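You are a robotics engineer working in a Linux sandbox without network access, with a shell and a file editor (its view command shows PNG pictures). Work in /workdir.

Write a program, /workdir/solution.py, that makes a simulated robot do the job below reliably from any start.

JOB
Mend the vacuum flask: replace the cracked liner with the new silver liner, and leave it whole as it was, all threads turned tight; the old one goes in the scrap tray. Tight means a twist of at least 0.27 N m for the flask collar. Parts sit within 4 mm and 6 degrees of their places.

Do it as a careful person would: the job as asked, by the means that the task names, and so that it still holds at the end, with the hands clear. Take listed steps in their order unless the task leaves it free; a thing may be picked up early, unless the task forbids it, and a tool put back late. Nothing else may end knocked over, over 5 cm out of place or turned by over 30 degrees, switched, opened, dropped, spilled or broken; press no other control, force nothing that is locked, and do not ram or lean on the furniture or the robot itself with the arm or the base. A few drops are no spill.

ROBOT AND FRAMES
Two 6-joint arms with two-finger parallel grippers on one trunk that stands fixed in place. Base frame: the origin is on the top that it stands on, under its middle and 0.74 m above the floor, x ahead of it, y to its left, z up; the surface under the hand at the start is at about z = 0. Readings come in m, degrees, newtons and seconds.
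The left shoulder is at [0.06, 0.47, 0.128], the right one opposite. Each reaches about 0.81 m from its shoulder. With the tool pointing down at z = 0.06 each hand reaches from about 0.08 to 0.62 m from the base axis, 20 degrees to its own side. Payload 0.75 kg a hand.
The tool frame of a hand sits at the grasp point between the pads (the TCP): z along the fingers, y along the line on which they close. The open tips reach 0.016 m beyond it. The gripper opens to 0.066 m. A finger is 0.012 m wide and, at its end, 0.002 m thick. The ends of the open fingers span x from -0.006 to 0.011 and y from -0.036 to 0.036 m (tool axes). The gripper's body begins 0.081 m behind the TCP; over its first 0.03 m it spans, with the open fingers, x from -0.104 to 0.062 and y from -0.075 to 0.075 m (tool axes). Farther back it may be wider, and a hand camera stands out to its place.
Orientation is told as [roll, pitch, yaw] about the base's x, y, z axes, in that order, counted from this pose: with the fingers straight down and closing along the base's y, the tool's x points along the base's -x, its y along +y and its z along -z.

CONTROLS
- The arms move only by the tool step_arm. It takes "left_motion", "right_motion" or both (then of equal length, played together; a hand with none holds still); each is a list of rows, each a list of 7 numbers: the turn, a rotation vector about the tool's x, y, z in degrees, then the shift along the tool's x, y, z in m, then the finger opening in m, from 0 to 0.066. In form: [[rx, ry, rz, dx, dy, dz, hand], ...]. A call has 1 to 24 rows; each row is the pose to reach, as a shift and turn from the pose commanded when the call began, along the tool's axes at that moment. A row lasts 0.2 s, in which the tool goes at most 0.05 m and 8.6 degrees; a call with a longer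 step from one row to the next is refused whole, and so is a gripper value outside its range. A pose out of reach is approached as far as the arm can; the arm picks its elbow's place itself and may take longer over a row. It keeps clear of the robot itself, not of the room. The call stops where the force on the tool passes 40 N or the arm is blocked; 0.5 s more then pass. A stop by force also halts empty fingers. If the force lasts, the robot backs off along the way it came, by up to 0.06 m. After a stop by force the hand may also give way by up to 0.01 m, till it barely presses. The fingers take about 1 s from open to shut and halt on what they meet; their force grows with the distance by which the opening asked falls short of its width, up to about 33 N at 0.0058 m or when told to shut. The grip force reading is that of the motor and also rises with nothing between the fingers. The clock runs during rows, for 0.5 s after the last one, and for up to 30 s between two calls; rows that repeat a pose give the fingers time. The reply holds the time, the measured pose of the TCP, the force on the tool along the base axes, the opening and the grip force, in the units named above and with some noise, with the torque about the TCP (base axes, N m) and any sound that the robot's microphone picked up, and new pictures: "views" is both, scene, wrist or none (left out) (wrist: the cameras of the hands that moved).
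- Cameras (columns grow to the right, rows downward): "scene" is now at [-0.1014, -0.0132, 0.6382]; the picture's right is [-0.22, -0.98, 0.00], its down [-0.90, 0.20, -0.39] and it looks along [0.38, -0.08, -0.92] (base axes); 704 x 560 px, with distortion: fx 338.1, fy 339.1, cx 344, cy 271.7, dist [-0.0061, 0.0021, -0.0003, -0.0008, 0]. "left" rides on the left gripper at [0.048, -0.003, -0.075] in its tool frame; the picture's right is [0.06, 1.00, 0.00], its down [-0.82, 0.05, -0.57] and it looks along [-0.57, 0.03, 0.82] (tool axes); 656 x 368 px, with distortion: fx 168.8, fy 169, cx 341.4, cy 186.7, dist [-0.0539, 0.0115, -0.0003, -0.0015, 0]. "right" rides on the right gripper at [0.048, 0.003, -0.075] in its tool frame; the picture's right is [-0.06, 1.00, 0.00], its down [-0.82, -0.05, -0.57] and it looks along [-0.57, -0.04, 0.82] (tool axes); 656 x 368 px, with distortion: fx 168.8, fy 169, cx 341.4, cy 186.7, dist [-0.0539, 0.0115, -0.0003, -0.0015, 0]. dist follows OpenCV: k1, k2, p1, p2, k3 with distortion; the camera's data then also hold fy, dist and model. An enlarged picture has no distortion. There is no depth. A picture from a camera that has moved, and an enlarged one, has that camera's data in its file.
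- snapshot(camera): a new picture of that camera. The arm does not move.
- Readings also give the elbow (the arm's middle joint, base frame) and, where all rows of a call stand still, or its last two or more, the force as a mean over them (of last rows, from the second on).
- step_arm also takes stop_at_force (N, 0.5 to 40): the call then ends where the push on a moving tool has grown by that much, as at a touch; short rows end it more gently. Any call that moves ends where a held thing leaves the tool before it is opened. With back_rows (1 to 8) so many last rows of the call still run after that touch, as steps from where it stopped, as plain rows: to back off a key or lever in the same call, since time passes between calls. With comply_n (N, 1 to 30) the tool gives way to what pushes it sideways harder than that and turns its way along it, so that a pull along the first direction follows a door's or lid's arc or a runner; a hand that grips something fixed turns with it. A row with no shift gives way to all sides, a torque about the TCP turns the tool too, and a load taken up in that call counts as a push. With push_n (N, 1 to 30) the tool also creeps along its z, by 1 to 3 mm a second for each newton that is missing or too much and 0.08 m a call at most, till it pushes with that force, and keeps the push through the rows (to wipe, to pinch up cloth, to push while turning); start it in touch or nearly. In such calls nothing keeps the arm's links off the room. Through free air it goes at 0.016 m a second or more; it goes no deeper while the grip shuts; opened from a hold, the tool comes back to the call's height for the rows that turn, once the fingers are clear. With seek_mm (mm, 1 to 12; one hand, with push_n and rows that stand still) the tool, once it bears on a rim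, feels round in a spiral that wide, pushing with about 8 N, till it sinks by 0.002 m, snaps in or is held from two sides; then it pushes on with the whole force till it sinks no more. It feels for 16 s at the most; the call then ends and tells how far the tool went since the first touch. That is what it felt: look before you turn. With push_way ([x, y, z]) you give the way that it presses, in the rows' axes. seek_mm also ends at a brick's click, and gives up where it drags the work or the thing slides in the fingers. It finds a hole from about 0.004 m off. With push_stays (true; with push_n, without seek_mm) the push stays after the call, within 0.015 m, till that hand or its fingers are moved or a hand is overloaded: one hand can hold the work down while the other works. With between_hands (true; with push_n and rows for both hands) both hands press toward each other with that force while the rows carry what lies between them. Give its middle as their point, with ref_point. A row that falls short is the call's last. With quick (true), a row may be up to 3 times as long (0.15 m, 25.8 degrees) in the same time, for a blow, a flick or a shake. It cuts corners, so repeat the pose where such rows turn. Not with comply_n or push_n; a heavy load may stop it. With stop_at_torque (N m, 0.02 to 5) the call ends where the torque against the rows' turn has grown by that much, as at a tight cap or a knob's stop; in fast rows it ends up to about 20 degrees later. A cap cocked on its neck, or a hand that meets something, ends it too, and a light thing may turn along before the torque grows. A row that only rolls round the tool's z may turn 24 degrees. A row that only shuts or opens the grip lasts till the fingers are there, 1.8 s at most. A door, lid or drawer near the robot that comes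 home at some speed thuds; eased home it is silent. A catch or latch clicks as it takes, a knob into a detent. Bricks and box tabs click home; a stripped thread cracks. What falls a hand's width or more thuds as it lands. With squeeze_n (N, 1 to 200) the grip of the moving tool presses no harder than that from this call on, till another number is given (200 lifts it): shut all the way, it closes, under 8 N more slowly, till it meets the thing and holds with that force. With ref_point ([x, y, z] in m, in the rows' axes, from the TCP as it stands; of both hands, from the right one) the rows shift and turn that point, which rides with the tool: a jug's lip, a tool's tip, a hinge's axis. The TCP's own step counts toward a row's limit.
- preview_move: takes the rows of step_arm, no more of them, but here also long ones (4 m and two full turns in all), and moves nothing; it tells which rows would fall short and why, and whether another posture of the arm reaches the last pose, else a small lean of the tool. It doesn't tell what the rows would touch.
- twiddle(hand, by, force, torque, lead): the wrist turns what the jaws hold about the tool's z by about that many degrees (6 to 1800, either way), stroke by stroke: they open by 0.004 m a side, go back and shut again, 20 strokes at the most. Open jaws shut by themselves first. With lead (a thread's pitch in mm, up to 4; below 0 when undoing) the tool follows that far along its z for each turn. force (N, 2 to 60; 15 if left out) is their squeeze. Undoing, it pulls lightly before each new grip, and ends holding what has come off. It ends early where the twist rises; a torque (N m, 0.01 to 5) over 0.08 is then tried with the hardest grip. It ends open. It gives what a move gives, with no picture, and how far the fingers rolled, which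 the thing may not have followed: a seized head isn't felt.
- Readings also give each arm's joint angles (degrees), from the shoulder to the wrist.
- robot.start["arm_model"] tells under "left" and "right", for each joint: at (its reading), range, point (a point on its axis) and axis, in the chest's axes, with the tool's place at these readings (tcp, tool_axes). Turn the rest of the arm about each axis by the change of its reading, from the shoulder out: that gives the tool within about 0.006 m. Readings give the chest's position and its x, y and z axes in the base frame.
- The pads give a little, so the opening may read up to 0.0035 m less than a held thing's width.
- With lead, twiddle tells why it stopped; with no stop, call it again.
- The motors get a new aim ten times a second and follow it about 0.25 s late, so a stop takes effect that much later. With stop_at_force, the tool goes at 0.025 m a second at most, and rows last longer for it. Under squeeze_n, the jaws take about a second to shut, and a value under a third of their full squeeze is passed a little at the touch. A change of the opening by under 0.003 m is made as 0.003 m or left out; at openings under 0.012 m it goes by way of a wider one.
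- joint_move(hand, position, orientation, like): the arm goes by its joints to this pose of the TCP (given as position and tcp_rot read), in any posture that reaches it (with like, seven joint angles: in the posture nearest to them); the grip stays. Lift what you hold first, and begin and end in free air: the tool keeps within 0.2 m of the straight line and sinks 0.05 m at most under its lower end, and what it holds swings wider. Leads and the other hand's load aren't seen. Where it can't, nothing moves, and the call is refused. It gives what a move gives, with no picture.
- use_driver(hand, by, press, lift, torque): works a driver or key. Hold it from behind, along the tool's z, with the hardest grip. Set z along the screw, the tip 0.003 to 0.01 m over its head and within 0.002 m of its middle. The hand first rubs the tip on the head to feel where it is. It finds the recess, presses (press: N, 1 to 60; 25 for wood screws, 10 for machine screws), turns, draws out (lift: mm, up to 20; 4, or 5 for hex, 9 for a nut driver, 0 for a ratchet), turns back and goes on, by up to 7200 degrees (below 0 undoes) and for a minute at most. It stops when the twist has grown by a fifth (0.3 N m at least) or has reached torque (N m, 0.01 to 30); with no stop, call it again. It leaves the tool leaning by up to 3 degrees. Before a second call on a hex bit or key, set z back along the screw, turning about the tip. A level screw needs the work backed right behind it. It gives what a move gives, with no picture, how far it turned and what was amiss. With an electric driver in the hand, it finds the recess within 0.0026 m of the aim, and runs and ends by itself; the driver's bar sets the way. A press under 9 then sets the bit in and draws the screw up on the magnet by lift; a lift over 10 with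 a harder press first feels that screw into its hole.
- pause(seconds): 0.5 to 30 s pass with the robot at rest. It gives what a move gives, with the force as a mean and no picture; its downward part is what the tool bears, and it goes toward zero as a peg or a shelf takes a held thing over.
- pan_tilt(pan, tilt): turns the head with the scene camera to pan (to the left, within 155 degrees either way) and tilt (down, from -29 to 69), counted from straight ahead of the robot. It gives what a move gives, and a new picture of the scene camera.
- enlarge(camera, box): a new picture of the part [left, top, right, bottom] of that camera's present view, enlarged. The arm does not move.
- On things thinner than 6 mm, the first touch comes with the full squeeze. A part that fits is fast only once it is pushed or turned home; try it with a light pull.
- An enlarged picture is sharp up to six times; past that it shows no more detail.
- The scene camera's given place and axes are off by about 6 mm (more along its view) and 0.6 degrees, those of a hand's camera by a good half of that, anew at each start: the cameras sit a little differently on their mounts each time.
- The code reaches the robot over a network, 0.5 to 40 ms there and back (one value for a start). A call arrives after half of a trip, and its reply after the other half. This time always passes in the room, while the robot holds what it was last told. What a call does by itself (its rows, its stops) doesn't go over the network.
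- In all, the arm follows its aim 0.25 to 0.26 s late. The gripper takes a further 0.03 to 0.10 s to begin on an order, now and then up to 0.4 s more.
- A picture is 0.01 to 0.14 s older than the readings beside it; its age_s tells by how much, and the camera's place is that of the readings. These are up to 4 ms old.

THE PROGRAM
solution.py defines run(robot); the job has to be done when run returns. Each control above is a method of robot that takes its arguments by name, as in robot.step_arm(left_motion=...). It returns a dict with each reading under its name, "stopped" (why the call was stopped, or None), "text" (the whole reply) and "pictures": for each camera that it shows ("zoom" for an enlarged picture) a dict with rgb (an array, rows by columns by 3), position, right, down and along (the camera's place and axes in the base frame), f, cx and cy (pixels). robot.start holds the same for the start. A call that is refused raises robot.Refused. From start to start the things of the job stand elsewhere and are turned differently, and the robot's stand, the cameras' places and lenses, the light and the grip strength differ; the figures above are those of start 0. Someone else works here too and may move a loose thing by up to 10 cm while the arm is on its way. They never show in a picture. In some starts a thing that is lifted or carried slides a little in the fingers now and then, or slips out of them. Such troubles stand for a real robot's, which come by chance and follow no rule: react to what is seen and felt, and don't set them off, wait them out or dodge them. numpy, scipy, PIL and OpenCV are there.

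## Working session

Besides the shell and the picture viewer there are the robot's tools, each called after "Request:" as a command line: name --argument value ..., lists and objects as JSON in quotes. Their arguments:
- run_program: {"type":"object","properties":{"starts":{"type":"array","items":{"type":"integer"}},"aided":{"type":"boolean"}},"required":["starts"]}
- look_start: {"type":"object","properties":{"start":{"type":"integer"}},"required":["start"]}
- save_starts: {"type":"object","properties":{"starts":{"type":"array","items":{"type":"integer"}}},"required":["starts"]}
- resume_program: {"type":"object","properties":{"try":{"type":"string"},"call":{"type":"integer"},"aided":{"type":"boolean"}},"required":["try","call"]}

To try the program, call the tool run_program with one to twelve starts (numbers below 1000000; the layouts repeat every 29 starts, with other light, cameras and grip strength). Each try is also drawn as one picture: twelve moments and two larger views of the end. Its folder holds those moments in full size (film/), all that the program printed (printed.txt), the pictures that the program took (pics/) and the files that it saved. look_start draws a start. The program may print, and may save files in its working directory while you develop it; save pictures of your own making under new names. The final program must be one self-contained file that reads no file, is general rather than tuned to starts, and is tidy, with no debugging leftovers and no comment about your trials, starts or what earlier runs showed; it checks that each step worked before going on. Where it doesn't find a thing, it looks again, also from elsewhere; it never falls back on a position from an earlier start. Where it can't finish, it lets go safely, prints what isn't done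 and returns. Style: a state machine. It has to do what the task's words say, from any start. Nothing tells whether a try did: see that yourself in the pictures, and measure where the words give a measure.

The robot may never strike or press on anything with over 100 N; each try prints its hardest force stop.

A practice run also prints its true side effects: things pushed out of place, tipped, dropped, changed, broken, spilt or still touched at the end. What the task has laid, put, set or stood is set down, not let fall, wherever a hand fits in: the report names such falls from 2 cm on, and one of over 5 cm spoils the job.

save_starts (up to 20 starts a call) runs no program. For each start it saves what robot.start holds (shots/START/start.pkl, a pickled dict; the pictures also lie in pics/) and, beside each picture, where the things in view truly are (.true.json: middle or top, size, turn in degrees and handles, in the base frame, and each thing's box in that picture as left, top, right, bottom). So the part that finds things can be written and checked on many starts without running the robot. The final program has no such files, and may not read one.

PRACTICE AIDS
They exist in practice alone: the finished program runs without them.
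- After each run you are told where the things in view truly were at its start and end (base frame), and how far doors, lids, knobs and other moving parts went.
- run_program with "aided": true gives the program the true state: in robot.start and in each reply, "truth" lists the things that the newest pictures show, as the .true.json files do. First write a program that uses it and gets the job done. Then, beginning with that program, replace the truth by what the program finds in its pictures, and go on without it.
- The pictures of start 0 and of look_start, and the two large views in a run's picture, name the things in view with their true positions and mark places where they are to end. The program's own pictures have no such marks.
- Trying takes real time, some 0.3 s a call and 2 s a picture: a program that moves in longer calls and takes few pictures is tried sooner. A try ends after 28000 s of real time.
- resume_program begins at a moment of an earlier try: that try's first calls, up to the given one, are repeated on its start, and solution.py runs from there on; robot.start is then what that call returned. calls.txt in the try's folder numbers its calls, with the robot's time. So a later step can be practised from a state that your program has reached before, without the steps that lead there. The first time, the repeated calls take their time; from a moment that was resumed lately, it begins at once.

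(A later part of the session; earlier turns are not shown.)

```bash
cd /workdir && cat src/70_plan.py && sed -n 1,330p src/80_job.py
```

```text
# --------------------------------------------------------------------------------------
# Laying out the work
# --------------------------------------------------------------------------------------

# Where the flask stands while it is worked on, and the bearing of its handle there.
Station = namedtuple("Station", "foot handle")
Carry = namedtuple("Carry", "hand yaw lean target")
# Skews and leans at which to take the handle, the straight ones first.
HANDLE_GRIPS = lattice([0.0, -22.0, 22.0], [50.0, 60.0, 70.0])


def bench_spots(room, radius, without):
    """Spots on the bench that have room for a thing of this radius, and how tight each is."""
    spots = bench_lattice(room, 0.02, radius + 0.025)
    gaps = room.distance(spots + UP * 0.015, without) - radius
    return spots[gaps > 0.015], tightness(gaps[gaps > 0.015] - 0.015)


def tray_spots(room, along, across):
    return room.tray.middle + lattice(along, across, [TRAY_FLOOR]) @ turn(UP * room.tray.yaw).T


def in_the_way(spots, flask, foot, handle):
    """How much things at these spots hinder the flask on its way to foot, and the arm that holds it there."""
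    lane = np.concatenate([np.linspace(flask, foot, 8), np.linspace(foot, foot + heading(handle) * 0.35, 12)])
    return np.minimum(tightness(np.linalg.norm(spots[..., None, :2] - lane[:, :2], axis=-1).min(-1) - 0.115), 4)


def handle_costs(hand, feet, handles, grips, without):
    """For each of the grips, how hard it is to take the handle of a flask that stands like this."""
    positions, axes = hand_on_handle(feet[..., None, :], np.asarray(handles)[..., None], *grips.T)
    return hand.strain(hand.postures_for(positions, axes, [-0.06 * axes[..., 2]]), without) + np.abs(grips[:, 0]) / 30


def scrap_costs(hand, spot, feet, handles, without):
    """How hard it is to take that handle, and to work there, once the cracked liner stands on a spot."""
    scrap = Solid.post(Pose(spot, UP), OLD_LINER.shape.radius + 0.01, OLD_LINER.shape.top)
    hand.room.planned = [scrap]
    costs = handle_costs(hand, feet, handles, HANDLE_GRIPS[:3], without).min(-1)
    hand.room.planned = []
    return costs + 2 * tightness(scrap.distance(feet + UP * 0.1) - 0.09)


def plan_station(room, worker, steadier):
    """The station at which both arms work most freely."""
    without = ["flask", "other arm", NEW_LINER]
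    feet, costs = bench_spots(room, 0.05, without)
    postures = worker.postures_for(feet + UP * 0.175, tool_axes(bearing(feet - worker.link.shoulder)), [UP * 0.16])
    rolled = np.repeat(postures[:, :1], 5, 1)
    rolled[..., 5] = [-144, -72, 0, 72, 144]
    costs += worker.strain(np.concatenate([postures, rolled], 1), without) + np.linalg.norm(feet - room.flask.foot, axis=1)
    costs += np.where(np.linalg.norm(feet - steadier.link.shoulder, axis=1) < 0.68, 0, np.inf)
    feet, costs = feet[np.argsort(costs)[:80]], np.sort(costs)[:80]
    toward = bearing(steadier.link.shoulder - feet)
    costs += steadier.grasp_costs(OLD_LINER, Pose(feet[:, None, None] + UP * OLD_LINER.seat, UP),
                                  toward[:, None, None] + [165, 180, 195], LEANS[:5], OLD_LINER.depth + 0.025,
                                  without).min((1, 2))
    handles = toward[:, None] + np.arange(-40, 41, 10)
    liner = room.loose[NEW_LINER].foot
    costs = costs[:, None] + [[0.2 * min(in_the_way(liner, room.flask.foot, foot, handle), 1) for handle in row]
                              for foot, row in zip(feet, handles)]
    holding = np.array([scrap_costs(steadier, spot, feet[:, None], handles, without)
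                        for spot in tray_spots(room, [-0.05, 0.05], [0.0])])
    # The handle never ends up just as planned, so the bearings to either side count too.
    costs = costs + (holding + ndimage.convolve1d(np.minimum(holding, 4), [0.25, 0, 0.25], mode="nearest")).min(0)
    if not np.isfinite(costs.min()):
        raise Trouble("there is no place where both arms can work on the flask")
    return Station(feet[least(costs)[0]], handles[least(costs)])


def plan_carry(hands, part, pose, spots, unfit, without, turn=None, attitude=Pose(np.zeros(3), UP)):
    """The easiest way, if there is any, to move a part to one of the spots; a turn of None leaves its heading free."""
    yaws, plans = bearing(pose.axis) + YAWS, []
    for hand in hands:
        taking = hand.taking_costs(part, pose, yaws, LEANS, 0.04, without)
        setting = hand.grasp_costs(part, Pose(spots[:, None, None] + attitude.foot, attitude.axis),
                                   bearing(attitude.axis) + YAWS[::2] if turn is None else yaws + turn, LEANS, 0.04, without)
        total = taking + (setting.min(-1, keepdims=True) if turn is None else setting) + unfit[:, None, None]
        spot, lean, yaw = least(total)
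        plans.append((total.min(), Carry(hand, yaws[yaw], LEANS[lean, 0], Pose(spots[spot] + attitude.foot, attitude.axis))))
    cost, plan = min(plans, key=lambda entry: entry[0])
    return plan if np.isfinite(cost) else None


def plan_views(hand, flask, count):
    """Tool poses, as unlike as can be, from which the hand's camera shows the flask."""
    yaws, leans = lattice(YAWS, [0.0, 20.0, 40.0, 60.0]).T
    axes = tool_axes(yaws, leans)
    positions = flask.foot + UP * (FLASK.shape.top - leans[:, None] / 1000) - axes[..., 2] * 0.09
    postures = hand.postures_for(positions, axes, [])
    costs = hand.strain(postures)
    if not np.isfinite(costs.min()):
        raise Trouble(f"the {hand.side} arm cannot get a view of the flask")
    wrists = np.nan_to_num(postures[:, 0, 3:]) * [1, 2, 0.6]
    chosen = [np.argmin(costs + leans / 100 + np.linalg.norm(wrists - wrists.mean(0), axis=1) / 500)]
    while len(chosen) < count:
        apart = np.linalg.norm(wrists[:, None] - wrists[chosen], axis=-1).min(1)
        chosen.append(np.argmin(3 * costs - np.minimum(apart, 90) / 100 + 0.001 * np.linalg.norm(wrists - wrists[chosen[-1]], axis=1)))
    return list(zip(positions[chosen], axes[chosen]))


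def plan_overviews(hand):
    """Tool poses high over the bench from which the hand's camera takes in the part of it round that arm."""
    bearings = np.arange(-135.0, 136.0, 45.0)
    bearings = bearings[hand.room.from_bench_edge(hand.link.shoulder + heading(bearings) * 0.4) > 0]
    positions, axes = hand.link.shoulder + heading(bearings) * 0.33 + UP * 0.2, tool_axes(bearings, -5.0)
    able = np.isfinite(hand.strain(hand.postures_for(positions, axes, [])))
    return list(zip(positions[able], axes[able]))


# --------------------------------------------------------------------------------------
# The job
# --------------------------------------------------------------------------------------

class State(Enum):
    START = "take the arms over"
    SURVEY = "find everything on the bench"
    CALIBRATE = "learn the arms' errors"
    PLAN = "choose where to work"
    INSPECT = "see what is topmost in the flask"
    MAKE_HANDY = "stand a loose part where it is handy"
    BRING_FLASK = "bring the flask to the work place"
    STEADY = "take the flask's handle"
    TAKE_OFF = "take the topmost part off"
    SCRAP = "put the cracked liner in the scrap tray"
    PUT_ON = "put the next part in"
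    FASTEN = "make the topmost part fast"
    CHECK = "check the result"
    RECOVER = "free the hands"
    GIVE_UP = "stop safely"
    DONE = "done"


class Job:
    """The state machine.  Each state's method does one checked step and gives the next state."""
    MOST_TROUBLES, MOST_REPEATS = 24, 8
    HANDLE_GAPS = (0.007, 0.017)
    SPIN_END = 160.0
    # Wrist torque readings; the joint's own friction makes up about 0.1 N m of them.
    SEATED_TORQUE, TIGHT_ENOUGH, TIGHT_AIM = 0.27, 0.46, 0.6

    def __init__(self, robot):
        self.rig, self.room = Rig(robot), Room()
        self.hands = left, right = [Hand(self.rig, side, self.room) for side in ("left", "right")]
        left.other, right.other = right, left
        self.worker = self.steadier = self.station = self.scene = self.collar_level = None
        self.calibrated, self.spare_moves = [], 8
        self.steadying, self.fastened = False, True
        # Things that have to be found anew, those that may have been moved, and doubt of what is in the flask.
        self.doubted, self.suspect, self.unsure = {FLASK}, set(), False
        # How often each step has gone wrong, and the state of the last one if that was not its first time.
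        self.troubles, self.stuck = Counter(), None

    def run(self, state):
        while state is not State.DONE:
            try:
                state = getattr(self, state.name.lower())()
            except Trouble as trouble:
                print(f"Could not {state.value}: {trouble}.")
                case = state, len(self.room.inside), OLD_LINER in self.room.inside
                self.troubles[case] += 1
                self.stuck = state if self.troubles[case] > 1 else None
                hopeless = self.troubles[case] >= self.MOST_REPEATS or sum(self.troubles.values()) >= self.MOST_TROUBLES
                state = State.GIVE_UP if hopeless else State.RECOVER

    def next_step(self):
        """The state that follows from what is known to be where."""
        room = self.room
        if len(self.calibrated) < 2:
            return State.CALIBRATE
        if self.station is None:
            return State.PLAN
        if self.unsure:
            return State.INSPECT
        if room.inside == [OLD_LINER] or (OLD_LINER in room.loose and not room.in_tray(OLD_LINER)):
            return State.SCRAP
        if room.lodged():
            return State.TAKE_OFF if self.steadying else State.STEADY
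        if self.unhandy_part():
            return State.MAKE_HANDY
        if CUP in room.inside and not self.steadying:
            if NEW_LINER in room.inside and self.fastened:
                return State.CHECK
            if OLD_LINER in room.inside and self.spare_moves and self.is_off_station():
                return State.BRING_FLASK
        if not self.steadying:
            return State.STEADY
        if not self.fastened:
            return State.FASTEN
        return State.TAKE_OFF if OLD_LINER in room.inside else State.CHECK if CUP in room.inside else State.PUT_ON

    def note_put_in(self, part):
        self.room.inside.append(part)
        self.fastened = OLD_LINER in self.room.inside or part not in (SEAL, COLLAR, CUP)

    def note_taken_out(self):
        self.room.inside.pop()
        self.fastened = True

    def is_off_station(self):
        return (norm((self.room.flask.foot - self.station.foot)[:2]) > 0.025
                or abs(wrap(self.room.handle - self.station.handle)) > 15)

    def is_unhandy(self, part):
        """Whether a loose part lies on its side, stands in the way or is hard for the worker to get at."""
        room, station, pose = self.room, self.station, self.room.loose[part]
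        if pose.tilt > 10 or not self.spare_moves:
            return pose.tilt > 10
        if part is NEW_LINER and not self.steadying:
            if in_the_way(pose.foot, room.flask.foot, station.foot, station.handle) > 0.3:
                return True
        return self.worker.grasp_costs(part, pose, YAWS, 0.0, 0.06, [part, "other arm"]).min() > 1.2

    def unhandy_part(self):
        return next((part for part in self.room.loose if part is not OLD_LINER and self.is_unhandy(part)), None)

    # ---- states

    def start(self):
        for hand in self.hands:
            hand.take_over()
        return State.SURVEY

    def survey(self):
        room = self.room
        for hand in self.free_hands():
            hand.rest()
        self.search([*room.astray(), *self.doubted])
        if self.worker is None:
            self.steadier, self.worker = self.hands if room.tray.middle[1] > 0 else self.hands[::-1]
        return self.next_step()

    def calibrate(self):
        room = self.room
        hand = self.steadier if self.calibrated else self.worker
        if not hand.find_own_camera():
            hand.withdraw(0.04)
            raise Trouble(f"the {hand.side} fingertips do not show clearly")
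        place, sightings = room.flask.foot, []
        for position, axes in plan_views(hand, room.flask, 4):
            hand.approach(position, axes, within=0.01)
            if not sightings:
                hand.learn_cast()
            _, fit = self.fit_in_flask(hand, (CASING, COLLAR, CUP), 0.03, 5.0, 0.012, margin=0.055)
            sightings.append((hand.posture, hand.in_tool(fit.pose)))
            if hand.calibrate(sightings, place) > 3.0:
                hand.link.offsets = np.zeros(6)
                raise Trouble("the looks at the flask do not agree")
            room.flask = realigned(hand.from_tool(sightings[-1][1]), FLASK.touch, UP)
        self.calibrated.append(hand)
        hand.rest()
        return self.next_step()

    def plan(self):
        self.station = plan_station(self.room, self.worker, self.steadier)
        return State.SURVEY

    def inspect(self):
        part = self.room.inside[-1]
        pose = self.find_in_flask(part, part.depth)
        self.unsure = False
        if pose and part is SEAL:
            self.fastened = self.is_seated(part, pose)
        elif not (pose and self.is_seated(part, pose)):
            self.note_taken_out()
            if pose:
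                self.room.loose[part] = pose
        return State.SURVEY

    def make_handy(self):
        room, unhandy = self.room, self.unhandy_part()
        self.spare_moves = max(self.spare_moves - 1, 0)
        self.let_handle_go()
        # If it is hemmed in, a neighbour has to go first.
        for part in [unhandy] + [other for other in room.neighbours(unhandy) if other is not OLD_LINER]:
            pose = room.loose[part]
            # No grasp turns it right over: what is upside down is first laid on its side.
            attitude = lying(part, bearing(self.worker.link.shoulder - pose.foot)) if pose.tilt > 170 else resting(part.shape, UP)
            if plan := plan_carry(self.hands, part, pose, *self.free_spots(self.worker, part), [part, "other arm"],
                                  attitude=attitude):
                self.fetch(plan.hand, part, plan.yaw, plan.lean)
                room.loose[part] = plan.hand.set_down(plan.target)
                return State.SURVEY
        self.doubted.add(unhandy)
        raise Trouble(f"neither arm can get at the {unhandy.name}")

    def bring_flask(self):
        """Carry the whole flask by its cup."""
        room, foot = self.room, self.station.foot
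        self.spare_moves -= 1
        for angle in wrap(self.station.handle - room.handle) * np.array([1.0, 0.5]):
            if plan := plan_carry(self.hands, FLASK, Pose(room.flask.foot, UP), foot[None], np.zeros(1),
                                  ["flask", "other arm"], angle):
                break
        else:
            raise Trouble("neither arm can carry it there")
        hand = plan.hand
        hand.close_on(FLASK, hand.reach_for(FLASK, room.flask, plan.yaw, plan.lean, partial(self.locate, FLASK)))
        room.flask = None
        hand.slide(hand.position + UP * 0.025, within=0.003, pace=0.25)
        pose = hand.check_hold()
        grip = [pose.foot + heading(room.handle) * reach + UP * height for reach, height in HANDLE_BALLS]
        hand.load = np.concatenate([hand.load, np.c_[(grip - hand.position) @ hand.axes, [0.016] * len(grip)]])
        room.flask, room.handle = hand.set_down(plan.target, [angle], 0.008), wrap(room.handle + angle)
        return State.SURVEY

    def steady(self):
        room, hand = self.room, self.steadier
        costs = handle_costs(hand, room.flask.foot, room.handle, HANDLE_GRIPS, ["flask"])
        if not np.isfinite(costs.min()):
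            raise Trouble("the handle is out of reach")
        grip = HANDLE_GRIPS[np.argmin(costs)]
        position, axes = hand_on_handle(room.flask.foot, room.handle, *grip)
        hand.approach(position, axes, -0.06 * axes[:, 2])
        for reach in (0.02, 0.008):
            handle, clearness = find_handle(self.see_flask(hand, reach), room.flask, [(CASING.shape, room.flask)])
            if clearness < 0.15:
                raise Trouble("the handle does not show")
            room.handle, expected = handle, room.handle
            if abs(wrap(handle - expected)) > 25:
                raise Trouble("the handle points another way")
            position, axes = hand_on_handle(room.flask.foot, handle, *grip)
            hand.slide(position - 0.045 * axes[:, 2], axes, within=0.001)
        hand.slide(position, axes, within=0.001, pace=0.25)
        hand.relax()
        hand.grip(0.0)
        if not self.holds_handle():
            raise Trouble("the fingers did not close on the handle")
        self.steadying = True
        return self.next_step()

    def take_off(self):
        room, hand = self.room, self.worker
        self.settle_flask()
        if part := room.lodged():
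            self.fetch(hand, part, *hand.best_grasp(part, room.loose[part], LEANS[:3], 0.05, [part, "flask"]))
        else:
            self.draw_out(hand, SEAL_ACROSS if room.inside[-1] is SEAL else room.inside[-1], LEANS[:1])
        self.park(hand)
        return State.SURVEY

    def scrap(self):
        room, hand = self.room, self.steadier
        self.let_handle_go()
        spots = tray_spots(room, np.linspace(-0.06, 0.06, 5), [-0.015, 0.015])
        unfit = np.minimum([scrap_costs(hand, spot, room.flask.foot, room.handle, ["flask", "other arm", OLD_LINER])
                            for spot in spots], 4) + 3 * np.linalg.norm(spots - room.tray.middle, axis=1)
        if OLD_LINER in room.inside:
            self.draw_out(hand, OLD_LINER, LEANS[:5])
        else:
            plan = plan_carry(self.hands, OLD_LINER, room.loose[OLD_LINER], spots, unfit,
                              [OLD_LINER, "tray", "other arm"] + ["flask"] * (room.lodged() is OLD_LINER))
            if plan is None:
                self.doubted.add(OLD_LINER)
                raise Trouble("neither arm can get at it")
            hand = plan.hand
            self.fetch(hand, OLD_LINER, plan.yaw, plan.lean)
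        unfit += [hand.putting_costs(Pose(spot, UP), TRAY_RIM, YAWS, ["tray"]).min() for spot in spots]
        room.loose[OLD_LINER] = hand.set_down(Pose(spots[np.argmin(unfit)], UP), depth=TRAY_RIM, without=["tray"])
        return State.SURVEY

    def put_on(self):
        room, hand = self.room, self.worker
        part = room.next_in_line()[0]
        yaw = self.look_into_flask(part)
        self.settle_flask()
        self.see_flask(hand, 0.02)
        # The collar comes down on the top of its thread; the seal is let go once it is round the neck.
        rest = {COLLAR: THREAD_LENGTH, SEAL: SEAL.depth - SEAL_LAP}.get(part, 0.0)
        target, depth = (self.see_liner(hand) if part is SEAL else room.flask).raised(part.seat + rest), part.depth - rest
        self.fetch(hand, part, *hand.best_grasp(part, room.loose[part], LEANS[:1], 0.05, [part]))
        for _ in range(3):
            hand.bring_over(target, depth, [yaw - bearing(-hand.axes[:, 0])], ["flask"])
            short = hand.lower(target, depth)
            if part is SEAL:
                pose = hand.check_hold()
                if norm(pose.foot - target.foot) < 0.0025 and angle_between(pose.axis, target.axis) < 6:
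                    break
                # It has caught on the neck where it stands highest, or else by the fingers: aim farther that way.
                caught = target.axis - pose.axis + 0.05 * unit(hand.position - pose.foot)
                target = Pose(target.foot + 0.0012 * heading(bearing(caught)), target.axis)
            elif short < max(0.006, depth / 8):
                break
            self.lift_clear(hand)
        else:
            raise Trouble(f"the {part.name} does not go in")
        self.note_put_in(part)
        hand.leave()
        return State.SURVEY if self.fastened else State.FASTEN

    def fasten(self):
        self.settle_flask()
        {SEAL: self.seat_seal, COLLAR: self.screw_collar_on, CUP: self.press_cup}[self.room.inside[-1]]()
        self.fastened = True
        return State.SURVEY

    def check(self):
        self.let_handle_go()
        self.search([FLASK, OLD_LINER])
        if not self.room.in_tray(OLD_LINER):
            raise Trouble("the cracked liner is not in the tray")
        print("The flask is mended, and the cracked liner is in the scrap tray.")
        return State.DONE

    def recover(self):
        room = self.room
        self.steadying = self.steadying and self.holds_handle()
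        for hand in self.free_hands():
            hand.shun()
            self.empty(hand)
        self.suspect = set(room.loose)
        if self.stuck:
            self.let_handle_go()
            self.doubted.add(FLASK)
        if self.stuck in (State.STEADY, State.TAKE_OFF, State.SCRAP, State.PUT_ON, State.FASTEN):
            self.unsure = bool(room.inside)
        elif self.stuck is State.INSPECT:
            self.unsure = False
        # A part that has left the fingers may have fallen into its place.
        for part in [part for part in room.astray() if part in room.next_in_line()][:1]:
            self.note_put_in(part)
            self.unsure = True
        return State.SURVEY

    def give_up(self):
        room, self.steadying = self.room, False
        for action in (self.empty, Hand.rest):
            for hand in self.hands:
                with suppress(Trouble):
                    action(hand)
        undone = [f"the {part.name} is not in the flask" for part in (NEW_LINER, *TOP_PARTS) if part not in room.inside]
        if not (OLD_LINER in room.loose and room.in_tray(OLD_LINER)):
            undone.append("the cracked liner is not in the scrap tray")
        if not self.fastened:
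            undone.append(f"the {room.inside[-1].name} is not fast")
        print(f"Not done: {'; '.join(undone) or 'the result could not be checked'}.")
        return State.DONE
```

```bash
cd /workdir && sed -n 330,700p src/80_job.py
```

```text
    # ---- finding things on the bench

    def look_round(self, pan, tilt):
        view = self.rig.look(pan, tilt)
        view.hide(solid_corners(MAST))
        return Survey(view, partial(self.rig.zoom, "scene", view), self.room, self.hands)

    def outlooks(self):
        """Surveys from ever new places: those of the head, then those of the hands."""
        self.scene = self.look_round(0, 69)
        yield self.scene
        self.let_handle_go()
        for pan in (35, -35):
            yield self.look_round(pan, 62)
        for hand in self.hands if self.room.bench else ():
            for position, axes in plan_overviews(hand):
                hand.approach(position, axes, within=0.015)
                yield Survey(hand.look(None), hand.look, self.room, self.hands)
            hand.rest()

    def search(self, wanted):
        """See whether the tall things still stand where they did, and look on till those wanted are found."""
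        room, wanted = self.room, set(wanted)
        watched = {NEW_LINER, OLD_LINER, *self.suspect}.intersection(room.loose) | (set() if self.steadying else {FLASK})
        self.suspect = set()
        for scene in self.outlooks():
            if room.bench is None:
                room.bench = scene.find_bench()
                if room.bench is None:
                    continue
                room.walls = scene.find_walls(room.bench)
            room.leaflet = room.leaflet or scene.find_leaflet()
            if scene is self.scene or room.tray is None:
                room.tray, room.holder = renewed(room.tray, scene.find_tray()), renewed(room.holder, scene.find_holder())
            for part in (FLASK, *PARTS.values()):
                if part in wanted | watched and (self.find_flask(scene) if part is FLASK else self.find_part(scene, part)):
                    wanted.discard(part)
                    self.doubted.discard(part)
            if room.tray and not wanted:
                break
            watched = set()
        else:
            room.loose = {part: pose for part, pose in room.loose.items() if part not in wanted}
            self.doubted &= {FLASK}
            raise Trouble(f"the {wanted.pop().name if wanted else 'tray'} is nowhere to be seen")
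        for hand in self.free_hands():
            hand.rest()

    def find_flask(self, scene):
        """Look for the flask as it should be, then with a part less or a part more."""
        room, count = self.room, max(len(self.room.inside) - 1, 0)
        for shape in [stacked(CASING, *TOP_PARTS[:n]) for n in (count, count - 1, count + 1) if 0 <= n <= len(TOP_PARTS)]:
            for guess in scene.guesses(shape, room.flask, attitudes_of(FLASK)[:1], ["flask"]):
                view, fit, pose = scene.closer_look(shape, guess)
                if fit.support > SEEN:
                    handle, clearness = find_handle(view, fit.pose, [(shape, fit.pose)])
                    if room.flask is None or norm(pose.foot - room.flask.foot) > 0.02:
                        room.flask, room.handle = pose, bearing(pose.foot - view.origin)
                    if clearness > 0.15:
                        room.handle = handle
                    return True
        return False

    def find_part(self, scene, part):
        room = self.room
        known = room.loose.get(part)
        kinds = attitudes_of(part)[:None if known is None or part in self.doubted else 1]
        for guess in scene.guesses(part.shape, known, kinds, [part, "tray"]):
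            _, fit, pose = scene.closer_look(part.shape, guess, room.blockers(part) if guess is known else ())
            if fit.support > (0.55 if guess is known else 0.6 if 10 < guess.tilt < 170 else 0.7):
                if guess is not known or part in self.doubted or norm(pose.foot - known.foot) > 0.02:
                    room.loose[part] = pose
                return True
        return False

    # ---- seeing things with a hand's camera

    def look_into_flask(self, part, extra=0.0):
        """Bring the worker over the flask as if to put a part in; gives its yaw there."""
        room, hand = self.room, self.worker
        pose = Pose(room.flask.at(part.seat), UP)
        yaw, _ = hand.best_grasp(part, pose, LEANS[:1], part.depth + 0.02, ["flask"])
        position, axes = hand_on(part, pose, yaw, 0.0)
        position[2] = max(room.flask_top(), part.seat + part.shape.top) + 0.035 + extra
        # From straight above the bare casing shows little but its rim.
        aside = np.array([0.0] if COLLAR in room.inside else [0.04, 0.02, 0.0])
        costs = hand.costs(position + np.outer(aside, axes[:, 0]), axes, [], ["flask"]) - 15 * aside
        hand.approach(position, axes, axes[:, 0] * aside[np.argmin(costs)])
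        return yaw

    def fit_in_flask(self, hand, parts, reach, lean, rise, margin=0.0):
        """Fit some of the flask's parts together; the pose is told as that of the flask's foot."""
        room, shape = self.room, stacked(*parts)
        others = [part for part in (CASING, *room.inside) if part not in parts]
        view = hand.look(envelope(shape, room.flask, max(reach + 0.006, margin)))
        fit = fit_shape(view, shape, room.flask, reach, lean, rise,
                        blockers=[(stacked(*others), room.flask)] if others and COLLAR not in parts else ())
        if fit.support < (GLIMPSED if self.steadying and parts == (CASING,) else SEEN):
            self.doubted.add(FLASK)
            raise Trouble(f"the {parts[-1].name} is not where it should be")
        return view, fit

    def see_flask(self, hand, reach):
        inside = self.room.inside
        parts = (CASING, COLLAR, inside[-1]) if CORK in inside else (CASING, COLLAR) if COLLAR in inside else (CASING,)
        view, fit = self.fit_in_flask(hand, parts, reach, 1.0, 0.003)
        self.room.flask = realigned(fit.pose, stacked(*parts).top, UP)
        return view

    def see_liner(self, hand):
        _, fit = self.fit_in_flask(hand, tuple(self.room.inside), 0.006, 1.0, 0.003)
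        return realigned(fit.pose, SEAL.seat + 0.02, UP)

    def find_in_flask(self, part, extra=0.0):
        """The pose in which a part shows on or over its seat, from either of two sides, if it does."""
        room, seat = self.room, self.room.flask.raised(part.seat)
        blockers = [(stacked(CASING, *(other for other in room.inside if other is not part)), room.flask)]
        for _ in range(2):
            self.look_into_flask(part, extra)
            view = self.worker.look(envelope(part.shape, seat.raised(0.015), 0.04))
            fit = best_fit(fit_shape(view, part.shape, seat.raised(height), 0.007, lean, 0.008, blockers)
                           for height, lean in ((0.0, 2.0), (0.017, 12.0), (0.034, 8.0)))
            # The empty casing's own rims go some way to pass for a liner.
            if fit.support > SEEN and (part in TOP_PARTS or fit.score > 0.45):
                return fit.pose
            self.worker.shun()
        return None

    def is_seated(self, part, pose):
        seat = self.room.flask.raised(part.seat)
        leeway = {SEAL: 0.005, COLLAR: THREAD_LENGTH + 0.005}.get(part, max(0.006, part.depth / 8))
        return np.dot(pose.foot - seat.foot, seat.axis) < leeway and angle_between(pose.axis, seat.axis) < 8

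    def locate(self, part, hand, reach):
        """Look where a part is, loose or topmost in the flask."""
        room = self.room
        if part in room.loose:
            guess, lodged = room.loose[part], part is room.lodged()
            view = hand.look(envelope(part.shape, guess, reach + 0.006))
            fit = fit_shape(view, part.shape, guess, reach, 5.0 if lodged or guess.tilt > 10 else 1.5, 0.003 + reach / 3,
                            room.blockers(part))
            if fit.support < SEEN:
                self.doubted.add(part)
                raise Trouble(f"the {part.name} is not where it should be")
            if lodged:
                room.loose[part] = fit.pose
            elif guess.tilt > 10:
                # Seen from the side, a part tells little of its distance; the bench does.
                room.loose[part] = levelled(view, fit.pose, guess, part.touch)
            else:
                room.loose[part] = realigned(fit.pose, part.touch, UP)
            return room.loose[part]
        if part is COLLAR:
            _, fit = self.fit_in_flask(hand, (COLLAR,), min(reach, 0.012), 2.0, 0.007)
            return realigned(fit.pose.raised(part.seat), part.touch, UP)
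        if part in (FLASK, CUP, CORK) or reach > 0.01:
            self.see_flask(hand, reach)
        return (room.flask if part in (FLASK, CUP, CORK) else self.see_liner(hand)).raised(part.seat)

    # ---- moving things

    def free_hands(self):
        return [hand for hand in self.hands if not (self.steadying and hand is self.steadier)]

    def holds_handle(self):
        return self.HANDLE_GAPS[0] < self.steadier.gap < self.HANDLE_GAPS[1]

    def settle_flask(self):
        """Take the handle anew, so that a flask which was pulled askew stands flat again."""
        if self.steadying:
            self.steadier.grip(0.03)
            self.steadier.grip(0.0)
            if not self.holds_handle():
                raise Trouble("the handle has left the fingers")

    def let_handle_go(self):
        if self.steadying:
            self.steadying = False
            self.steadier.let_go()
            self.steadier.withdraw(0.06)
            self.steadier.rest()

    def free_spots(self, hand, part):
        """Spots where a hand can stand a part out of the way, and how unfit each is."""
        room, station = self.room, self.station
        spots, unfit = bench_spots(room, part.shape.radius, [part])
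        reach = np.linalg.norm((spots - hand.link.shoulder)[:, :2], axis=1)
        unfit += in_the_way(spots, room.flask.foot, station.foot, station.handle) + np.linalg.norm(spots - station.foot, axis=1)
        unfit += 10 * np.abs(reach - np.clip(reach, 0.27, 0.42)) + 2 * np.maximum(0.12 - room.from_bench_edge(spots), 0)
        unfit += ~self.scene.is_bare(spots, part.shape.radius + 0.01)
        spots, unfit = spots[np.argsort(unfit)[:40]], np.sort(unfit)[:40]
        load, hand.load = hand.load, None
        unfit += np.sort(hand.grasp_costs(part, Pose(spots[:, None], UP), YAWS[::2], 0.0, 0.06, [part]))[:, 3]
        hand.load = load
        if not np.isfinite(unfit.min()):
            raise Trouble(f"there is no room for the {part.name}")
        return spots, unfit

    def park(self, hand):
        """Stand the held part on a free spot."""
        part = PARTS[hand.part.name]
        spots, unfit = self.free_spots(hand, part)
        self.room.loose[part] = hand.set_down(Pose(spots[np.argmin(unfit)], UP))

    def fetch(self, hand, part, yaw, lean):
        """Pick a loose part up from the bench."""
        room = self.room
        pose = hand.reach_for(part, room.loose[part], yaw, lean, partial(self.locate, part))
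        if part is SEAL:
            # For so shallow a grip the bench is a surer gauge than the picture.
            hand.feel(hand.position - UP * (SEAL_LAP + 0.01))
            hand.slide(hand.position + UP * SEAL_LAP, within=0.0007, pace=0.25)
        hand.close_on(part, pose)
        del room.loose[part]
        self.lift_clear(hand)
        hand.slide(hand.position + UP * 0.015, within=0.003, pace=0.25)
        hand.check_hold()

    def draw_out(self, hand, part, leans):
        """Take the topmost part off the flask."""
        room = self.room
        pose = room.flask.raised(part.seat)
        yaw, lean = hand.best_grasp(part, Pose(pose.foot, UP), leans, part.depth + 0.025, ["flask"])
        pose = hand.reach_for(part, pose, yaw, lean, partial(self.locate, part))
        if part is COLLAR:
            self.unscrew_collar()
        else:
            hand.close_on(part, pose)
        self.note_taken_out()
        self.lift_clear(hand)
        hand.check_hold()

    def lift_clear(self, hand):
        """Draw the held part straight up out of the flask, if it is in it."""
        part, start = hand.part, hand.position
        way = self.room.flask.at(part.seat + part.depth + 0.012) - hand.from_tool(hand.hold).foot
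        if norm(way[:2]) > 0.03 or way[2] <= 0:
            return
        if part is SEAL_ACROSS:
            self.strip_seal(hand, start + UP * way[2])
        elif hand.feel(start + UP * way[2], step=0.008, give=0.03) > 0.01:
            raise Trouble(f"the {part.name} is stuck")

    def empty(self, hand):
        """Set down what a hand still holds, open it and draw it back."""
        room, part = self.room, hand.part
        hand.relax()
        if hand.holding and part is not FLASK and part not in room.inside:
            with suppress(Trouble):
                self.lift_clear(hand)
                hand.slide(hand.position + UP * 0.01, within=0.004)
                self.park(hand)
        if hand.part:
            pose = hand.from_tool(hand.hold)
            if part is FLASK:
                room.flask = Pose(at_height(pose.foot, 0), UP)
                self.doubted.add(FLASK)
            if hand.holding and part not in room.inside:
                with suppress(Trouble):
                    hand.feel(hand.position - UP * (pose.foot[2] - part.shape.underhang(pose.axis) + 0.005), step=0.008)
        hand.let_go()
        with suppress(Trouble):
            hand.withdraw(0.045)
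        hand.grip(OPEN)

    # ---- the seal, the collar and the cup

    @staticmethod
    def raise_seal(hand, position):
        for _ in range(4):
            # The gripper may take the seal's flattening for a loss and stop.
            with suppress(Trouble):
                hand.feel(position, give=0.03)
                return

    def strip_seal(self, hand, clear):
        """Draw the seal up off the neck, if it follows the fingers, and then hold it firmly."""
        seated = hand.position
        self.raise_seal(hand, seated + UP * 0.022)
        held = hand.from_tool(hand.hold)
        fit = fit_shape(hand.look(envelope(SEAL.shape, held, 0.02)), SEAL.shape, held.raised(-0.005), 0.004, 3.0, 0.008,
                        [(stacked(OLD_LINER), self.room.flask)])
        if fit.support < SEEN or held.foot[2] - fit.pose.foot[2] < 0.004:
            self.raise_seal(hand, clear)
            hand.grip(0.0, 15)
            if hand.grip(0.0, 15) < OLD_LINER.width - 0.002:
                # It sinks a little in the fingers as it flattens.
                hand.hold = hand.hold.raised(-0.005)
                return
        hand.feel(seated)
        hand.leave()
        raise Trouble("the seal does not come off the neck")

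    def seat_seal(self):
        room, hand = self.room, self.worker
        for _ in range(3):
            pose, seat = self.find_in_flask(SEAL), room.flask.raised(SEAL.seat)
            if pose is None:
                self.note_taken_out()
                raise Trouble("the seal is not on the liner's neck")
            if self.is_seated(SEAL, pose):
                return
            slope = bearing(pose.axis - seat.axis)
            yaw = min((slope + 90, slope - 90), key=lambda yaw: abs(wrap(yaw - bearing(hand.position - hand.link.shoulder))))
            hand.press(pose.at(SEAL.shape.top) + UP * 0.01, tool_axes(yaw), 0.043, 20)
        raise Trouble("the seal does not go down the neck")

    def grip_collar(self, spin):
        """Roll the open fingers round the collar to this wrist reading and grip it; tells how far it is undone."""
        hand = self.worker
        if hand.part:
            hand.let_go()
        hand.twist(spin - hand.posture[5])
        self.settle_flask()
        pose = self.locate(COLLAR, hand, 0.008)
        position, axes = hand_on(COLLAR, pose, bearing(-hand.axes[:, 0]), 0.0)
        hand.slide(position, axes, within=0.0008)
        hand.close_on(COLLAR, pose)
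        self.room.flask = Pose(at_height(pose.foot, self.room.flask.foot[2]), UP)
        self.collar_level = self.collar_level or pose.foot[2]
        return pose.foot[2] - self.collar_level

    def firm_spin(self, near):
        """The wrist reading near this one at which the steadier's counter-force bears square on the pads."""
        hand = self.worker
        return near + wrap(2 * (hand.posture[5] + bearing(hand.axes[:, 0]) - self.room.handle - near)) / 2

    def unscrew_collar(self):
        hand = self.worker
        for spin in [self.firm_spin(self.SPIN_END - 90)] + [self.SPIN_END] * 5:
            needed = 360 * max(THREAD_LENGTH + 0.0015 - self.grip_collar(spin), 0.001) / THREAD_PITCH
            stroke = spin + self.SPIN_END
            if needed <= stroke:
                # At the end of its thread it may catch, and must not be wrenched.
                hand.twist_against(self.SEATED_TORQUE, -needed, 14, -THREAD_PITCH * needed / 360)
                return
            hand.twist(-stroke, -THREAD_PITCH * stroke / 360)
        raise Trouble("the collar does not come undone")

    def screw_collar_on(self):
        hand, stroke = self.worker, 2 * self.SPIN_END
        advance = THREAD_PITCH * stroke / 360
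        hand.reach_for(COLLAR, self.room.flask.raised(COLLAR.seat + THREAD_LENGTH), bearing(-hand.axes[:, 0]), 0.0,
                       partial(self.locate, COLLAR))
        for _ in range(7):
            self.grip_collar(-self.SPIN_END)
            if hand.twist_against(self.SEATED_TORQUE, stroke, 14, advance + 0.002) < self.SEATED_TORQUE:
                continue
            if self.grip_collar(self.firm_spin(0.0)) > THREAD_LENGTH / 2:
                # It binds high on the thread, so it has started askew.
                self.grip_collar(self.SPIN_END)
                hand.twist_against(self.TIGHT_ENOUGH, -stroke, 14, -advance)
            elif hand.twist_against(self.TIGHT_AIM, 32, 2) >= self.TIGHT_ENOUGH:
                hand.leave()
                return
        raise Trouble("the collar does not come tight")

    def press_cup(self):
        self.look_into_flask(CUP)
        self.see_flask(self.worker, 0.015)
        if not self.worker.press(self.room.flask.at(FLASK.shape.top), self.worker.axes, 0.02, 35):
            pose = self.find_in_flask(CUP)
            if not (pose and self.is_seated(CUP, pose)):
                self.unsure = True
                raise Trouble("the cup does not go home")


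def run(robot):
    Job(robot).run(State.START)
```

```bash
cd /workdir && cat src/65_hand.py src/30_parts.py src/45_room.py
```

```text
# --------------------------------------------------------------------------------------
# Handling the parts
# --------------------------------------------------------------------------------------

PAD = 0.008
YAWS = np.arange(0.0, 360.0, 15.0)
LEANS = np.arange(0.0, 151.0, 15.0)[:, None]


def hand_on(part, pose, yaw, lean):
    """Tool position and axes with the pads on a part, clear of the bench; yaw and lean count as if it stood upright."""
    axes = swing(UP, pose.axis) @ tool_axes(yaw, lean)
    return np.maximum(pose.at(part.touch) - axes @ [*part.aside, PAD], [-np.inf, -np.inf, TIP + 0.003]), axes


def stand_off(part, axis, axes, margin):
    """The shift back along the tool that takes the fingertips from a part to margin clear of it."""
    cosine = np.clip(-axes[..., 2] @ axis, -1, 1)
    beyond = (part.shape.top * (cosine > 0) - part.touch) * cosine + part.shape.radius * np.sqrt(1 - cosine ** 2)
    return -axes[..., 2] * (beyond + TIP - PAD + margin)[..., None]


def hand_on_handle(foot, handle, skew, lean):
    """Tool position and axes with the pads on the handle, coming skew degrees aside from straight at the flask."""
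    bar = foot + heading(handle) * HANDLE_REACH + UP * 0.085
    return bar - heading(handle + skew) * 0.006, tool_axes(handle + skew + 180, lean)


def realigned(pose, height, axis):
    """A pose turned to another axis about its point at this height."""
    return Pose(pose.at(height) - axis * height, axis)


class Hand(Arm):
    """An arm that takes round parts and puts them in place; hold is the held part's pose in tool axes."""

    def __init__(self, rig, side, room):
        super().__init__(rig, side, room)
        self.part = self.hold = None

    def costs(self, positions, axes, shifts, without):
        """How hard each tool pose is, with these shifts from it; the fingers have to close level."""
        postures = self.postures_for(np.where(np.abs(axes[..., 2, 1:2]) < 0.2, positions, np.nan), axes, shifts)
        detour = np.nan_to_num(np.abs(postures[..., 0, 3:] - self.posture[3:]).sum(-1))
        return self.strain(postures, without) + 0.0003 * detour

    def grasp_costs(self, part, pose, yaws, leans, rise, without):
        """How hard it is to hold a part in each of these ways and raise it, or to put it there."""
        positions, axes = hand_on(part, pose, yaws, leans)
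        return self.costs(positions, axes, [stand_off(part, pose.axis, axes, 0.025), UP * rise], without) + leans / 150

    def taking_costs(self, part, pose, yaws, leans, rise, without):
        """Likewise for taking it: the arm is least sure along its reach, so a snug grasp should close across that."""
        positions, axes = hand_on(part, pose, yaws, leans)
        along_reach = np.sum((positions - self.link.shoulder) * axes[..., 1], -1)
        return self.grasp_costs(part, pose, yaws, leans, rise, without) + (0.015 * along_reach / (part.opening - part.width)) ** 2

    def best_grasp(self, part, pose, leans, rise, without):
        """The easiest yaw and lean at which to take a part."""
        yaws = bearing(pose.axis) + YAWS
        costs = self.taking_costs(part, pose, yaws, leans, rise, without)
        if not np.isfinite(costs.min()):
            raise Trouble(f"the {self.side} arm cannot get at the {part.name}")
        lean, yaw = least(costs)
        return yaws[yaw], leans[lean, 0]

    def rest(self):
        position = np.array([0.28, -0.42 * self.link.mirror, 0.34])
        if norm(position - self.position) > 0.03 or angle_between(self.axes[:, 2], -UP) > 10:
            self.approach(position, tool_axes(0.0), within=0.015)

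    def withdraw(self, distance):
        self.slide(self.position - self.axes[:, 2] * distance, within=0.004, pace=0.3)

    # ---- taking

    def reach_for(self, part, pose, yaw, lean, locate):
        """Bring the open fingers round a part, aiming by what locate(hand, reach) sees; gives its pose."""
        position, axes = hand_on(part, pose, yaw, lean)
        self.approach(position, axes, stand_off(part, pose.axis, axes, 0.03))
        for reach in (0.025, 0.008, 0.008, 0.008):
            before, pose = pose, locate(self, reach)
            position, axes = hand_on(part, pose, yaw, lean)
            self.slide(position + stand_off(part, pose.axis, axes, 0.008), axes, within=0.001)
            if reach < 0.01 and norm(pose.at(part.touch) - before.at(part.touch)) < 0.003:
                break
        else:
            raise Trouble(f"the {part.name} does not keep still")
        if part.opening != self.opening:
            self.grip(part.opening)
        if self.feel(position, axes, step=0.007) > 0.005:
            raise Trouble(f"the fingers met something on their way round the {part.name}")
        return pose

    def close_on(self, part, pose):
        if abs(self.grip(0.0, part.squeeze) - part.width) > part.give:
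            self.grip(part.opening)
            raise Trouble(f"the fingers did not close on the {part.name}")
        self.note_hold(part, pose)

    def note_hold(self, part, pose):
        self.part, self.hold = part, self.in_tool(pose)
        self.load = balls_of(part.shape, self.hold)

    @property
    def holding(self):
        return self.part is not None and abs(self.gap - self.part.width) <= 1.4 * self.part.give

    def check_hold(self):
        """Look how the part sits in the fingers, unless it is squashed out of shape; gives its pose."""
        part, guess = self.part, self.from_tool(self.hold)
        if not self.holding:
            raise Trouble(f"the {part.name} has left the fingers")
        if part is SEAL_ACROSS:
            return guess
        view = self.look(envelope(part.shape, guess, 0.012))
        fit = fit_shape(view, part.shape, guess, 0.005, 4.0, 0.006)
        unmoved = norm(fit.pose.at(part.touch) - guess.at(part.touch)) < 0.003 and angle_between(fit.pose.axis, guess.axis) < 4
        if fit.support < (GLIMPSED if unmoved else SEEN):
            # It may have swung about the line on which the fingers close.
            swung = [realigned(guess, part.touch, turn(self.axes[:, 1] * angle) @ guess.axis) for angle in range(-24, 25, 12)]
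            fit = best_fit(fit_shape(view, part.shape, pose, 0.008, 5.0, 0.008) for pose in swung)
            if fit.support < SEEN:
                raise Trouble(f"the {part.name} does not show in the fingers")
        self.note_hold(part, fit.pose)
        return fit.pose

    # ---- putting

    def poses_to_put(self, target, turns):
        """Tool poses that bring the held part to target, turned about its axis by these angles."""
        axes = swing(UP, target.axis) @ about(2, turns) @ swing(self.axes @ self.hold.axis, UP) @ self.axes
        return target.foot - axes @ self.hold.foot, axes

    def putting_costs(self, target, depth, turns, without):
        positions, axes = self.poses_to_put(target, np.asarray(turns, float))
        shifts = [UP * (depth + 0.02), stand_off(self.part, target.axis, axes, 0.015)]
        return self.costs(positions, axes, shifts, without)

    def bring_over(self, target, depth, turns=YAWS, without=()):
        """Carry the held part to just over the way, depth long, into its place."""
        costs = self.putting_costs(target, depth, turns, without)
        if not np.isfinite(costs.min()):
            raise Trouble(f"the {self.side} arm cannot put the {self.part.name} there")
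        self.approach(*self.poses_to_put(target, turns[np.argmin(costs)]), UP * (depth + 0.02))
        self.check_hold()

    def lower(self, target, depth, within=0.0007):
        """Feel the held part down by depth into its place, and tell how far it stays short of that."""
        position, axes = self.poses_to_put(target, 0.0)
        self.slide(position + UP * (depth + 0.005), axes, within)
        stages = [(depth - 0.02, 0.004, 0.004), (0.01, 0.008, 0.006)] if depth > 0.04 else []
        for height, step, give in stages + [(-0.002, 0.004, 0.004)]:
            if self.feel(position + UP * height, axes, step, give) > give:
                break
        return self.position[2] - position[2]

    def set_down(self, target, turns=YAWS, depth=0.0, without=()):
        """Rest the held part in a pose and let it go; gives the pose in which it was left."""
        self.bring_over(target, depth, turns, without)
        if self.lower(target, depth, within=0.003) > 0.008 and self.check_hold().foot[2] > target.foot[2] + 0.005:
            raise Trouble(f"the {self.part.name} does not come down on its place")
        return realigned(self.leave(), 0.0, target.axis)

    def let_go(self):
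        self.relax()
        self.grip(self.part.opening if self.part else OPEN)
        self.part = self.hold = self.load = None

    def leave(self):
        """Let the part go and draw the fingers off it; gives the pose in which it was left."""
        part, pose = self.part, self.from_tool(self.hold)
        self.let_go()
        self.feel(self.position + stand_off(part, pose.axis, self.axes, 0.012), step=0.008, give=0.01)
        if self.opening != OPEN:
            self.grip(OPEN)
        return pose

    def press(self, point, axes, gap, force):
        """Press the fingertips down on a point till it pushes back with this force or snaps home; tells if it snapped."""
        position = point - axes @ [0.003, 0, TIP]
        self.approach(position, axes, -0.02 * axes[:, 2])
        self.grip(gap)
        self.slide(position - 0.006 * axes[:, 2], axes, within=0.001)
        for _ in range(18):
            snapped = "snap" in self.lean_on(0.003)["text"]
            if snapped or norm(self.reading("ft_force")) > force:
                break
        self.relax()
        self.feel(position - 0.02 * axes[:, 2], step=0.02, give=0.02)
        self.grip(OPEN)
        return snapped


# --------------------------------------------------------------------------------------
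# The flask's parts
# --------------------------------------------------------------------------------------

def in_mm(colour, *corners):
    return colour, [(c[0] / 1000, c[1] / 1000, *c[2:]) for c in corners]


def liner_shape(colour, ledge):
    return Shape(in_mm(colour, (0, 0), (22, 0, 0.2), (29.1, 3.6, 0.2), (32, 14, 0), (32, 117, 0), (30.2, 130, 0),
                       (24.6, 142, ledge), (18, 142), (18, 176, 0.5), (14.3, 176, 0.5), (14.3, 146), (0, 146)))


CASING_SHAPE = Shape(in_mm("cream", (0, 0), (41, 0, 0.3), (41, 6, 0.2), (0, 6)),
                     in_mm("red", (0, 6), (39.9, 6), (39.9, 123, 0.3), (36.3, 123), (36.3, 135, 0.3),
                           (34.2, 135, 0.3), (34.2, 12), (0, 12)))
COLLAR_SHAPE = Shape(in_mm("cream", (38, 0), (41.7, 0, 0.3), (41.7, 14, 0.3), (30, 47.3, 0.3), (24.3, 47.3),
                           (24.3, 67, 0.3), (19.2, 67, 0.3), (19.2, 44), (26.5, 44), (38, 12)))
CUP_SHAPE = Shape(in_mm("red", (25.5, 0), (28.8, 0, 0.3), (28.8, 46.4, 0.3), (0, 47), (0, 44), (25.5, 44)))
CORK_SHAPE = Shape(in_mm("cork", (0, 0), (12, 0, 0.3), (13.5, 16), (17.5, 16, 0.3), (17.5, 35, 0.3), (0, 36)))
SEAL_SHAPE = Shape(in_mm("orange", (18.55, 0, 0.3), (25.35, 0, 0.3), (25.35, 12, 0.3), (18.55, 12, 0.3)))

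OPEN = 0.066

# seat: height of the part's underside in the flask; depth: how far it has to rise to come clear of that;
# touch: height over its underside at which the pads hold it; width: the fingers' gap on it, within give;
# aside: where its axis lies in tool x and y; opening: the gap on the way round it; squeeze in newtons.
Part = namedtuple("Part", "name shape seat depth touch width give aside opening squeeze",
                  defaults=(None, None, None, 0.004, (0.002, 0.0), OPEN, 200))
CASING = Part("casing", CASING_SHAPE, 0.0)
OLD_LINER = Part("cracked liner", liner_shape("tarnish", 0.3), 0.012, 0.123, 0.158, 0.0355)
NEW_LINER = Part("new liner", liner_shape(None, 1.0), 0.012, 0.123, 0.158, 0.0355)
COLLAR = Part("collar", COLLAR_SHAPE, 0.123, 0.065, 0.060, 0.0485)
CORK = Part("cork", CORK_SHAPE, 0.172, 0.018, 0.033, 0.033)
CUP = Part("cup", CUP_SHAPE, 0.170, 0.038, 0.031, 0.057)

# The soft seal stays round only if it is held by its wall.  On the neck no finger fits inside it: there
# it is taken across, so lightly that it does not pinch the neck, and it flattens as it comes off.
SEAL = Part("seal", SEAL_SHAPE, 0.154, 0.034, 0.015, 0.006, 0.0035, (0.0035, 0.0224), 0.022, 12)
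SEAL_ACROSS = SEAL._replace(touch=0.0085, width=0.039, give=0.014, aside=(0.003, 0.0), opening=OPEN, squeeze=3)
SEAL_LAP = 0.007

TOP_PARTS = [SEAL, COLLAR, CORK, CUP]
PARTS = {part.name: part for part in (OLD_LINER, NEW_LINER, *TOP_PARTS)}
THREAD_PITCH, THREAD_LENGTH, COLLAR_TAPER = 0.004, 0.008, 18.0


@lru_cache(maxsize=None)
def stacked(*parts):
    """The shape of these parts as they sit in the flask."""
    return Shape(*[piece for part in parts for piece in part.shape.raised(part.seat).pieces])


FLASK = CUP._replace(name="flask", shape=stacked(CASING, COLLAR, CUP), seat=0.0, touch=CUP.seat + CUP.touch)


# A rectangle on the bench: its middle and the bearing of its length.
Patch = namedtuple("Patch", "middle yaw")

BENCH_SIZE = np.array([0.7, 1.2])
TRAY_SIZE, TRAY_FLOOR, TRAY_RIM = np.array([0.230, 0.140]), 0.004, 0.040
HOLDER_SIZES = ((0.045, 0.040), (0.068, 0.004))
LEAFLET_WIDTH, LEAFLET_HEIGHT, LEAFLET_SLANT = 0.42, 0.265, 0.125
HANDLE_REACH, HANDLE_RADIUS = 0.084, 0.007
HANDLE_BALLS = ((0.055, 0.043), (0.076, 0.046), (0.078, 0.075), (0.076, 0.102), (0.055, 0.104))
MAST = Solid.post(Pose(np.zeros(3), unit([-0.2, 0, 0.56])), 0.028, 0.6)
ROBOT_BODY = [MAST, Solid.post(Pose(np.zeros(3), UP), 0.05, 0.02),
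              *[solid for side in (1, -1) for solid in (
                  Solid.post(Pose(SHOULDER * [1, side, 0], UP), 0.105, 0.02),
                  Solid.post(Pose(SHOULDER * [1, side, 0], UP), 0.06, 0.15),
                  Solid.box(SHOULDER * [1, side, 0] - [0.13, 0, 0], 0, 0.14, 0.11, 0.07))]]


def flask_solids(pose, handle, top):
    return [Solid.post(pose, 0.042, min(top, 0.15)), Solid.post(pose, 0.030, top),
            Solid.box(pose.at(0.028) + heading(handle) * 0.065, handle, 0.054, 0.016, 0.09)]


def balls_of(shape, pose):
    """Balls that roughly fill a round part, down to its underside."""
    radius = min(shape.radius, shape.top / 2)
    heights = np.linspace(radius, shape.top - radius, int(np.ceil(shape.top / radius)))
    if shape.top > 0.06:
        return np.array([[*pose.at(height), shape.radius] for height in heights])
    ring = heading(np.arange(0, 360, 60)) @ swing(UP, pose.axis).T * (shape.radius - radius / 2)
    return np.array([[*(pose.at(height) + way), radius / 2] for height in (radius / 2, shape.top - radius / 2) for way in ring])


class Room:
    """What is known to be where."""

    def __init__(self):
        self.bench = self.tray = self.holder = self.leaflet = self.flask = self.handle = None
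        self.walls, self.planned = [], []
        self.inside = [OLD_LINER, SEAL, COLLAR, CORK, CUP]
        self.loose = {}

    def flask_top(self):
        return stacked(CASING, *self.inside).top

    def next_in_line(self):
        """The parts that could be the next to go into the flask."""
        return TOP_PARTS[len(self.inside) - 1:][:1] if self.inside else [NEW_LINER, OLD_LINER]

    def astray(self):
        """The parts whose place is not known."""
        return [part for part in PARTS.values() if part not in self.inside and part not in self.loose]

    def in_tray(self, part):
        middle = (self.loose[part].at(part.shape.top / 2) - self.tray.middle) @ turn(UP * self.tray.yaw)
        return bool(np.all(np.abs(middle[:2]) < TRAY_SIZE / 2 - 0.01))

    def lodged(self):
        """The loose part, if there is one, that has caught on top of the flask."""
        return next((part for part, pose in self.loose.items()
                     if pose.foot[2] > 0.015 + part.seat / 2 and norm((pose.foot - self.flask.foot)[:2]) < 0.04), None)

    def neighbours(self, part):
        """The other loose parts near a loose one, nearest first."""
        apart = {other: norm(pose.at(other.shape.top / 2) - self.loose[part].at(part.shape.top / 2))
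                 for other, pose in self.loose.items() if other is not part}
        return [other for other in sorted(apart, key=apart.get) if apart[other] < 0.16]

    def blockers(self, part):
        """The shapes, with their poses, that may hide some of a loose part."""
        flask = [(stacked(CASING, *self.inside), self.flask)] if part is self.lodged() else []
        return flask + [(other.shape, self.loose[other]) for other in self.neighbours(part)]

    def solids(self, without=()):
        """Every obstacle but the floor and the arms; without holds loose parts and names of things to leave out."""
        found = ROBOT_BODY + self.walls + self.planned
        found += [Solid.post(pose, part.shape.radius, part.shape.top)
                  for part, pose in self.loose.items() if part not in without]
        if self.flask and "flask" not in without:
            found += flask_solids(self.flask, self.handle, self.flask_top())
        if self.tray and "tray" not in without:
            found.append(Solid.box(*self.tray, *TRAY_SIZE, TRAY_RIM))
        if self.holder and "holder" not in without:
            found += [Solid.post(Pose(self.holder.middle, UP), *size) for size in HOLDER_SIZES]
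        if self.leaflet and "leaflet" not in without:
            foot, yaw = self.leaflet
            back = heading(yaw + 90)
            slope = np.array([LEAFLET_SLANT, LEAFLET_HEIGHT])
            axes = turn(UP * yaw) @ turn([bearing(slope) - 90, 0, 0])
            found += [Solid(foot + axes[:, 2] * norm(slope) / 2 + axes[:, 1] * 0.01, axes,
                            np.array([LEAFLET_WIDTH, 0.02, norm(slope)]) / 2, 0.0),
                      Solid.box(foot + back * (LEAFLET_SLANT + 0.02), yaw, LEAFLET_WIDTH, 0.1, 0.15)]
        return found

    def distance(self, points, without=()):
        return np.min([solid.distance(points) for solid in self.solids(without)], 0)

    def from_bench_edge(self, points):
        inward = BENCH_SIZE / 2 - np.abs((points - self.bench.middle) @ turn(UP * self.bench.yaw))[..., :2]
        return inward.min(-1)
```

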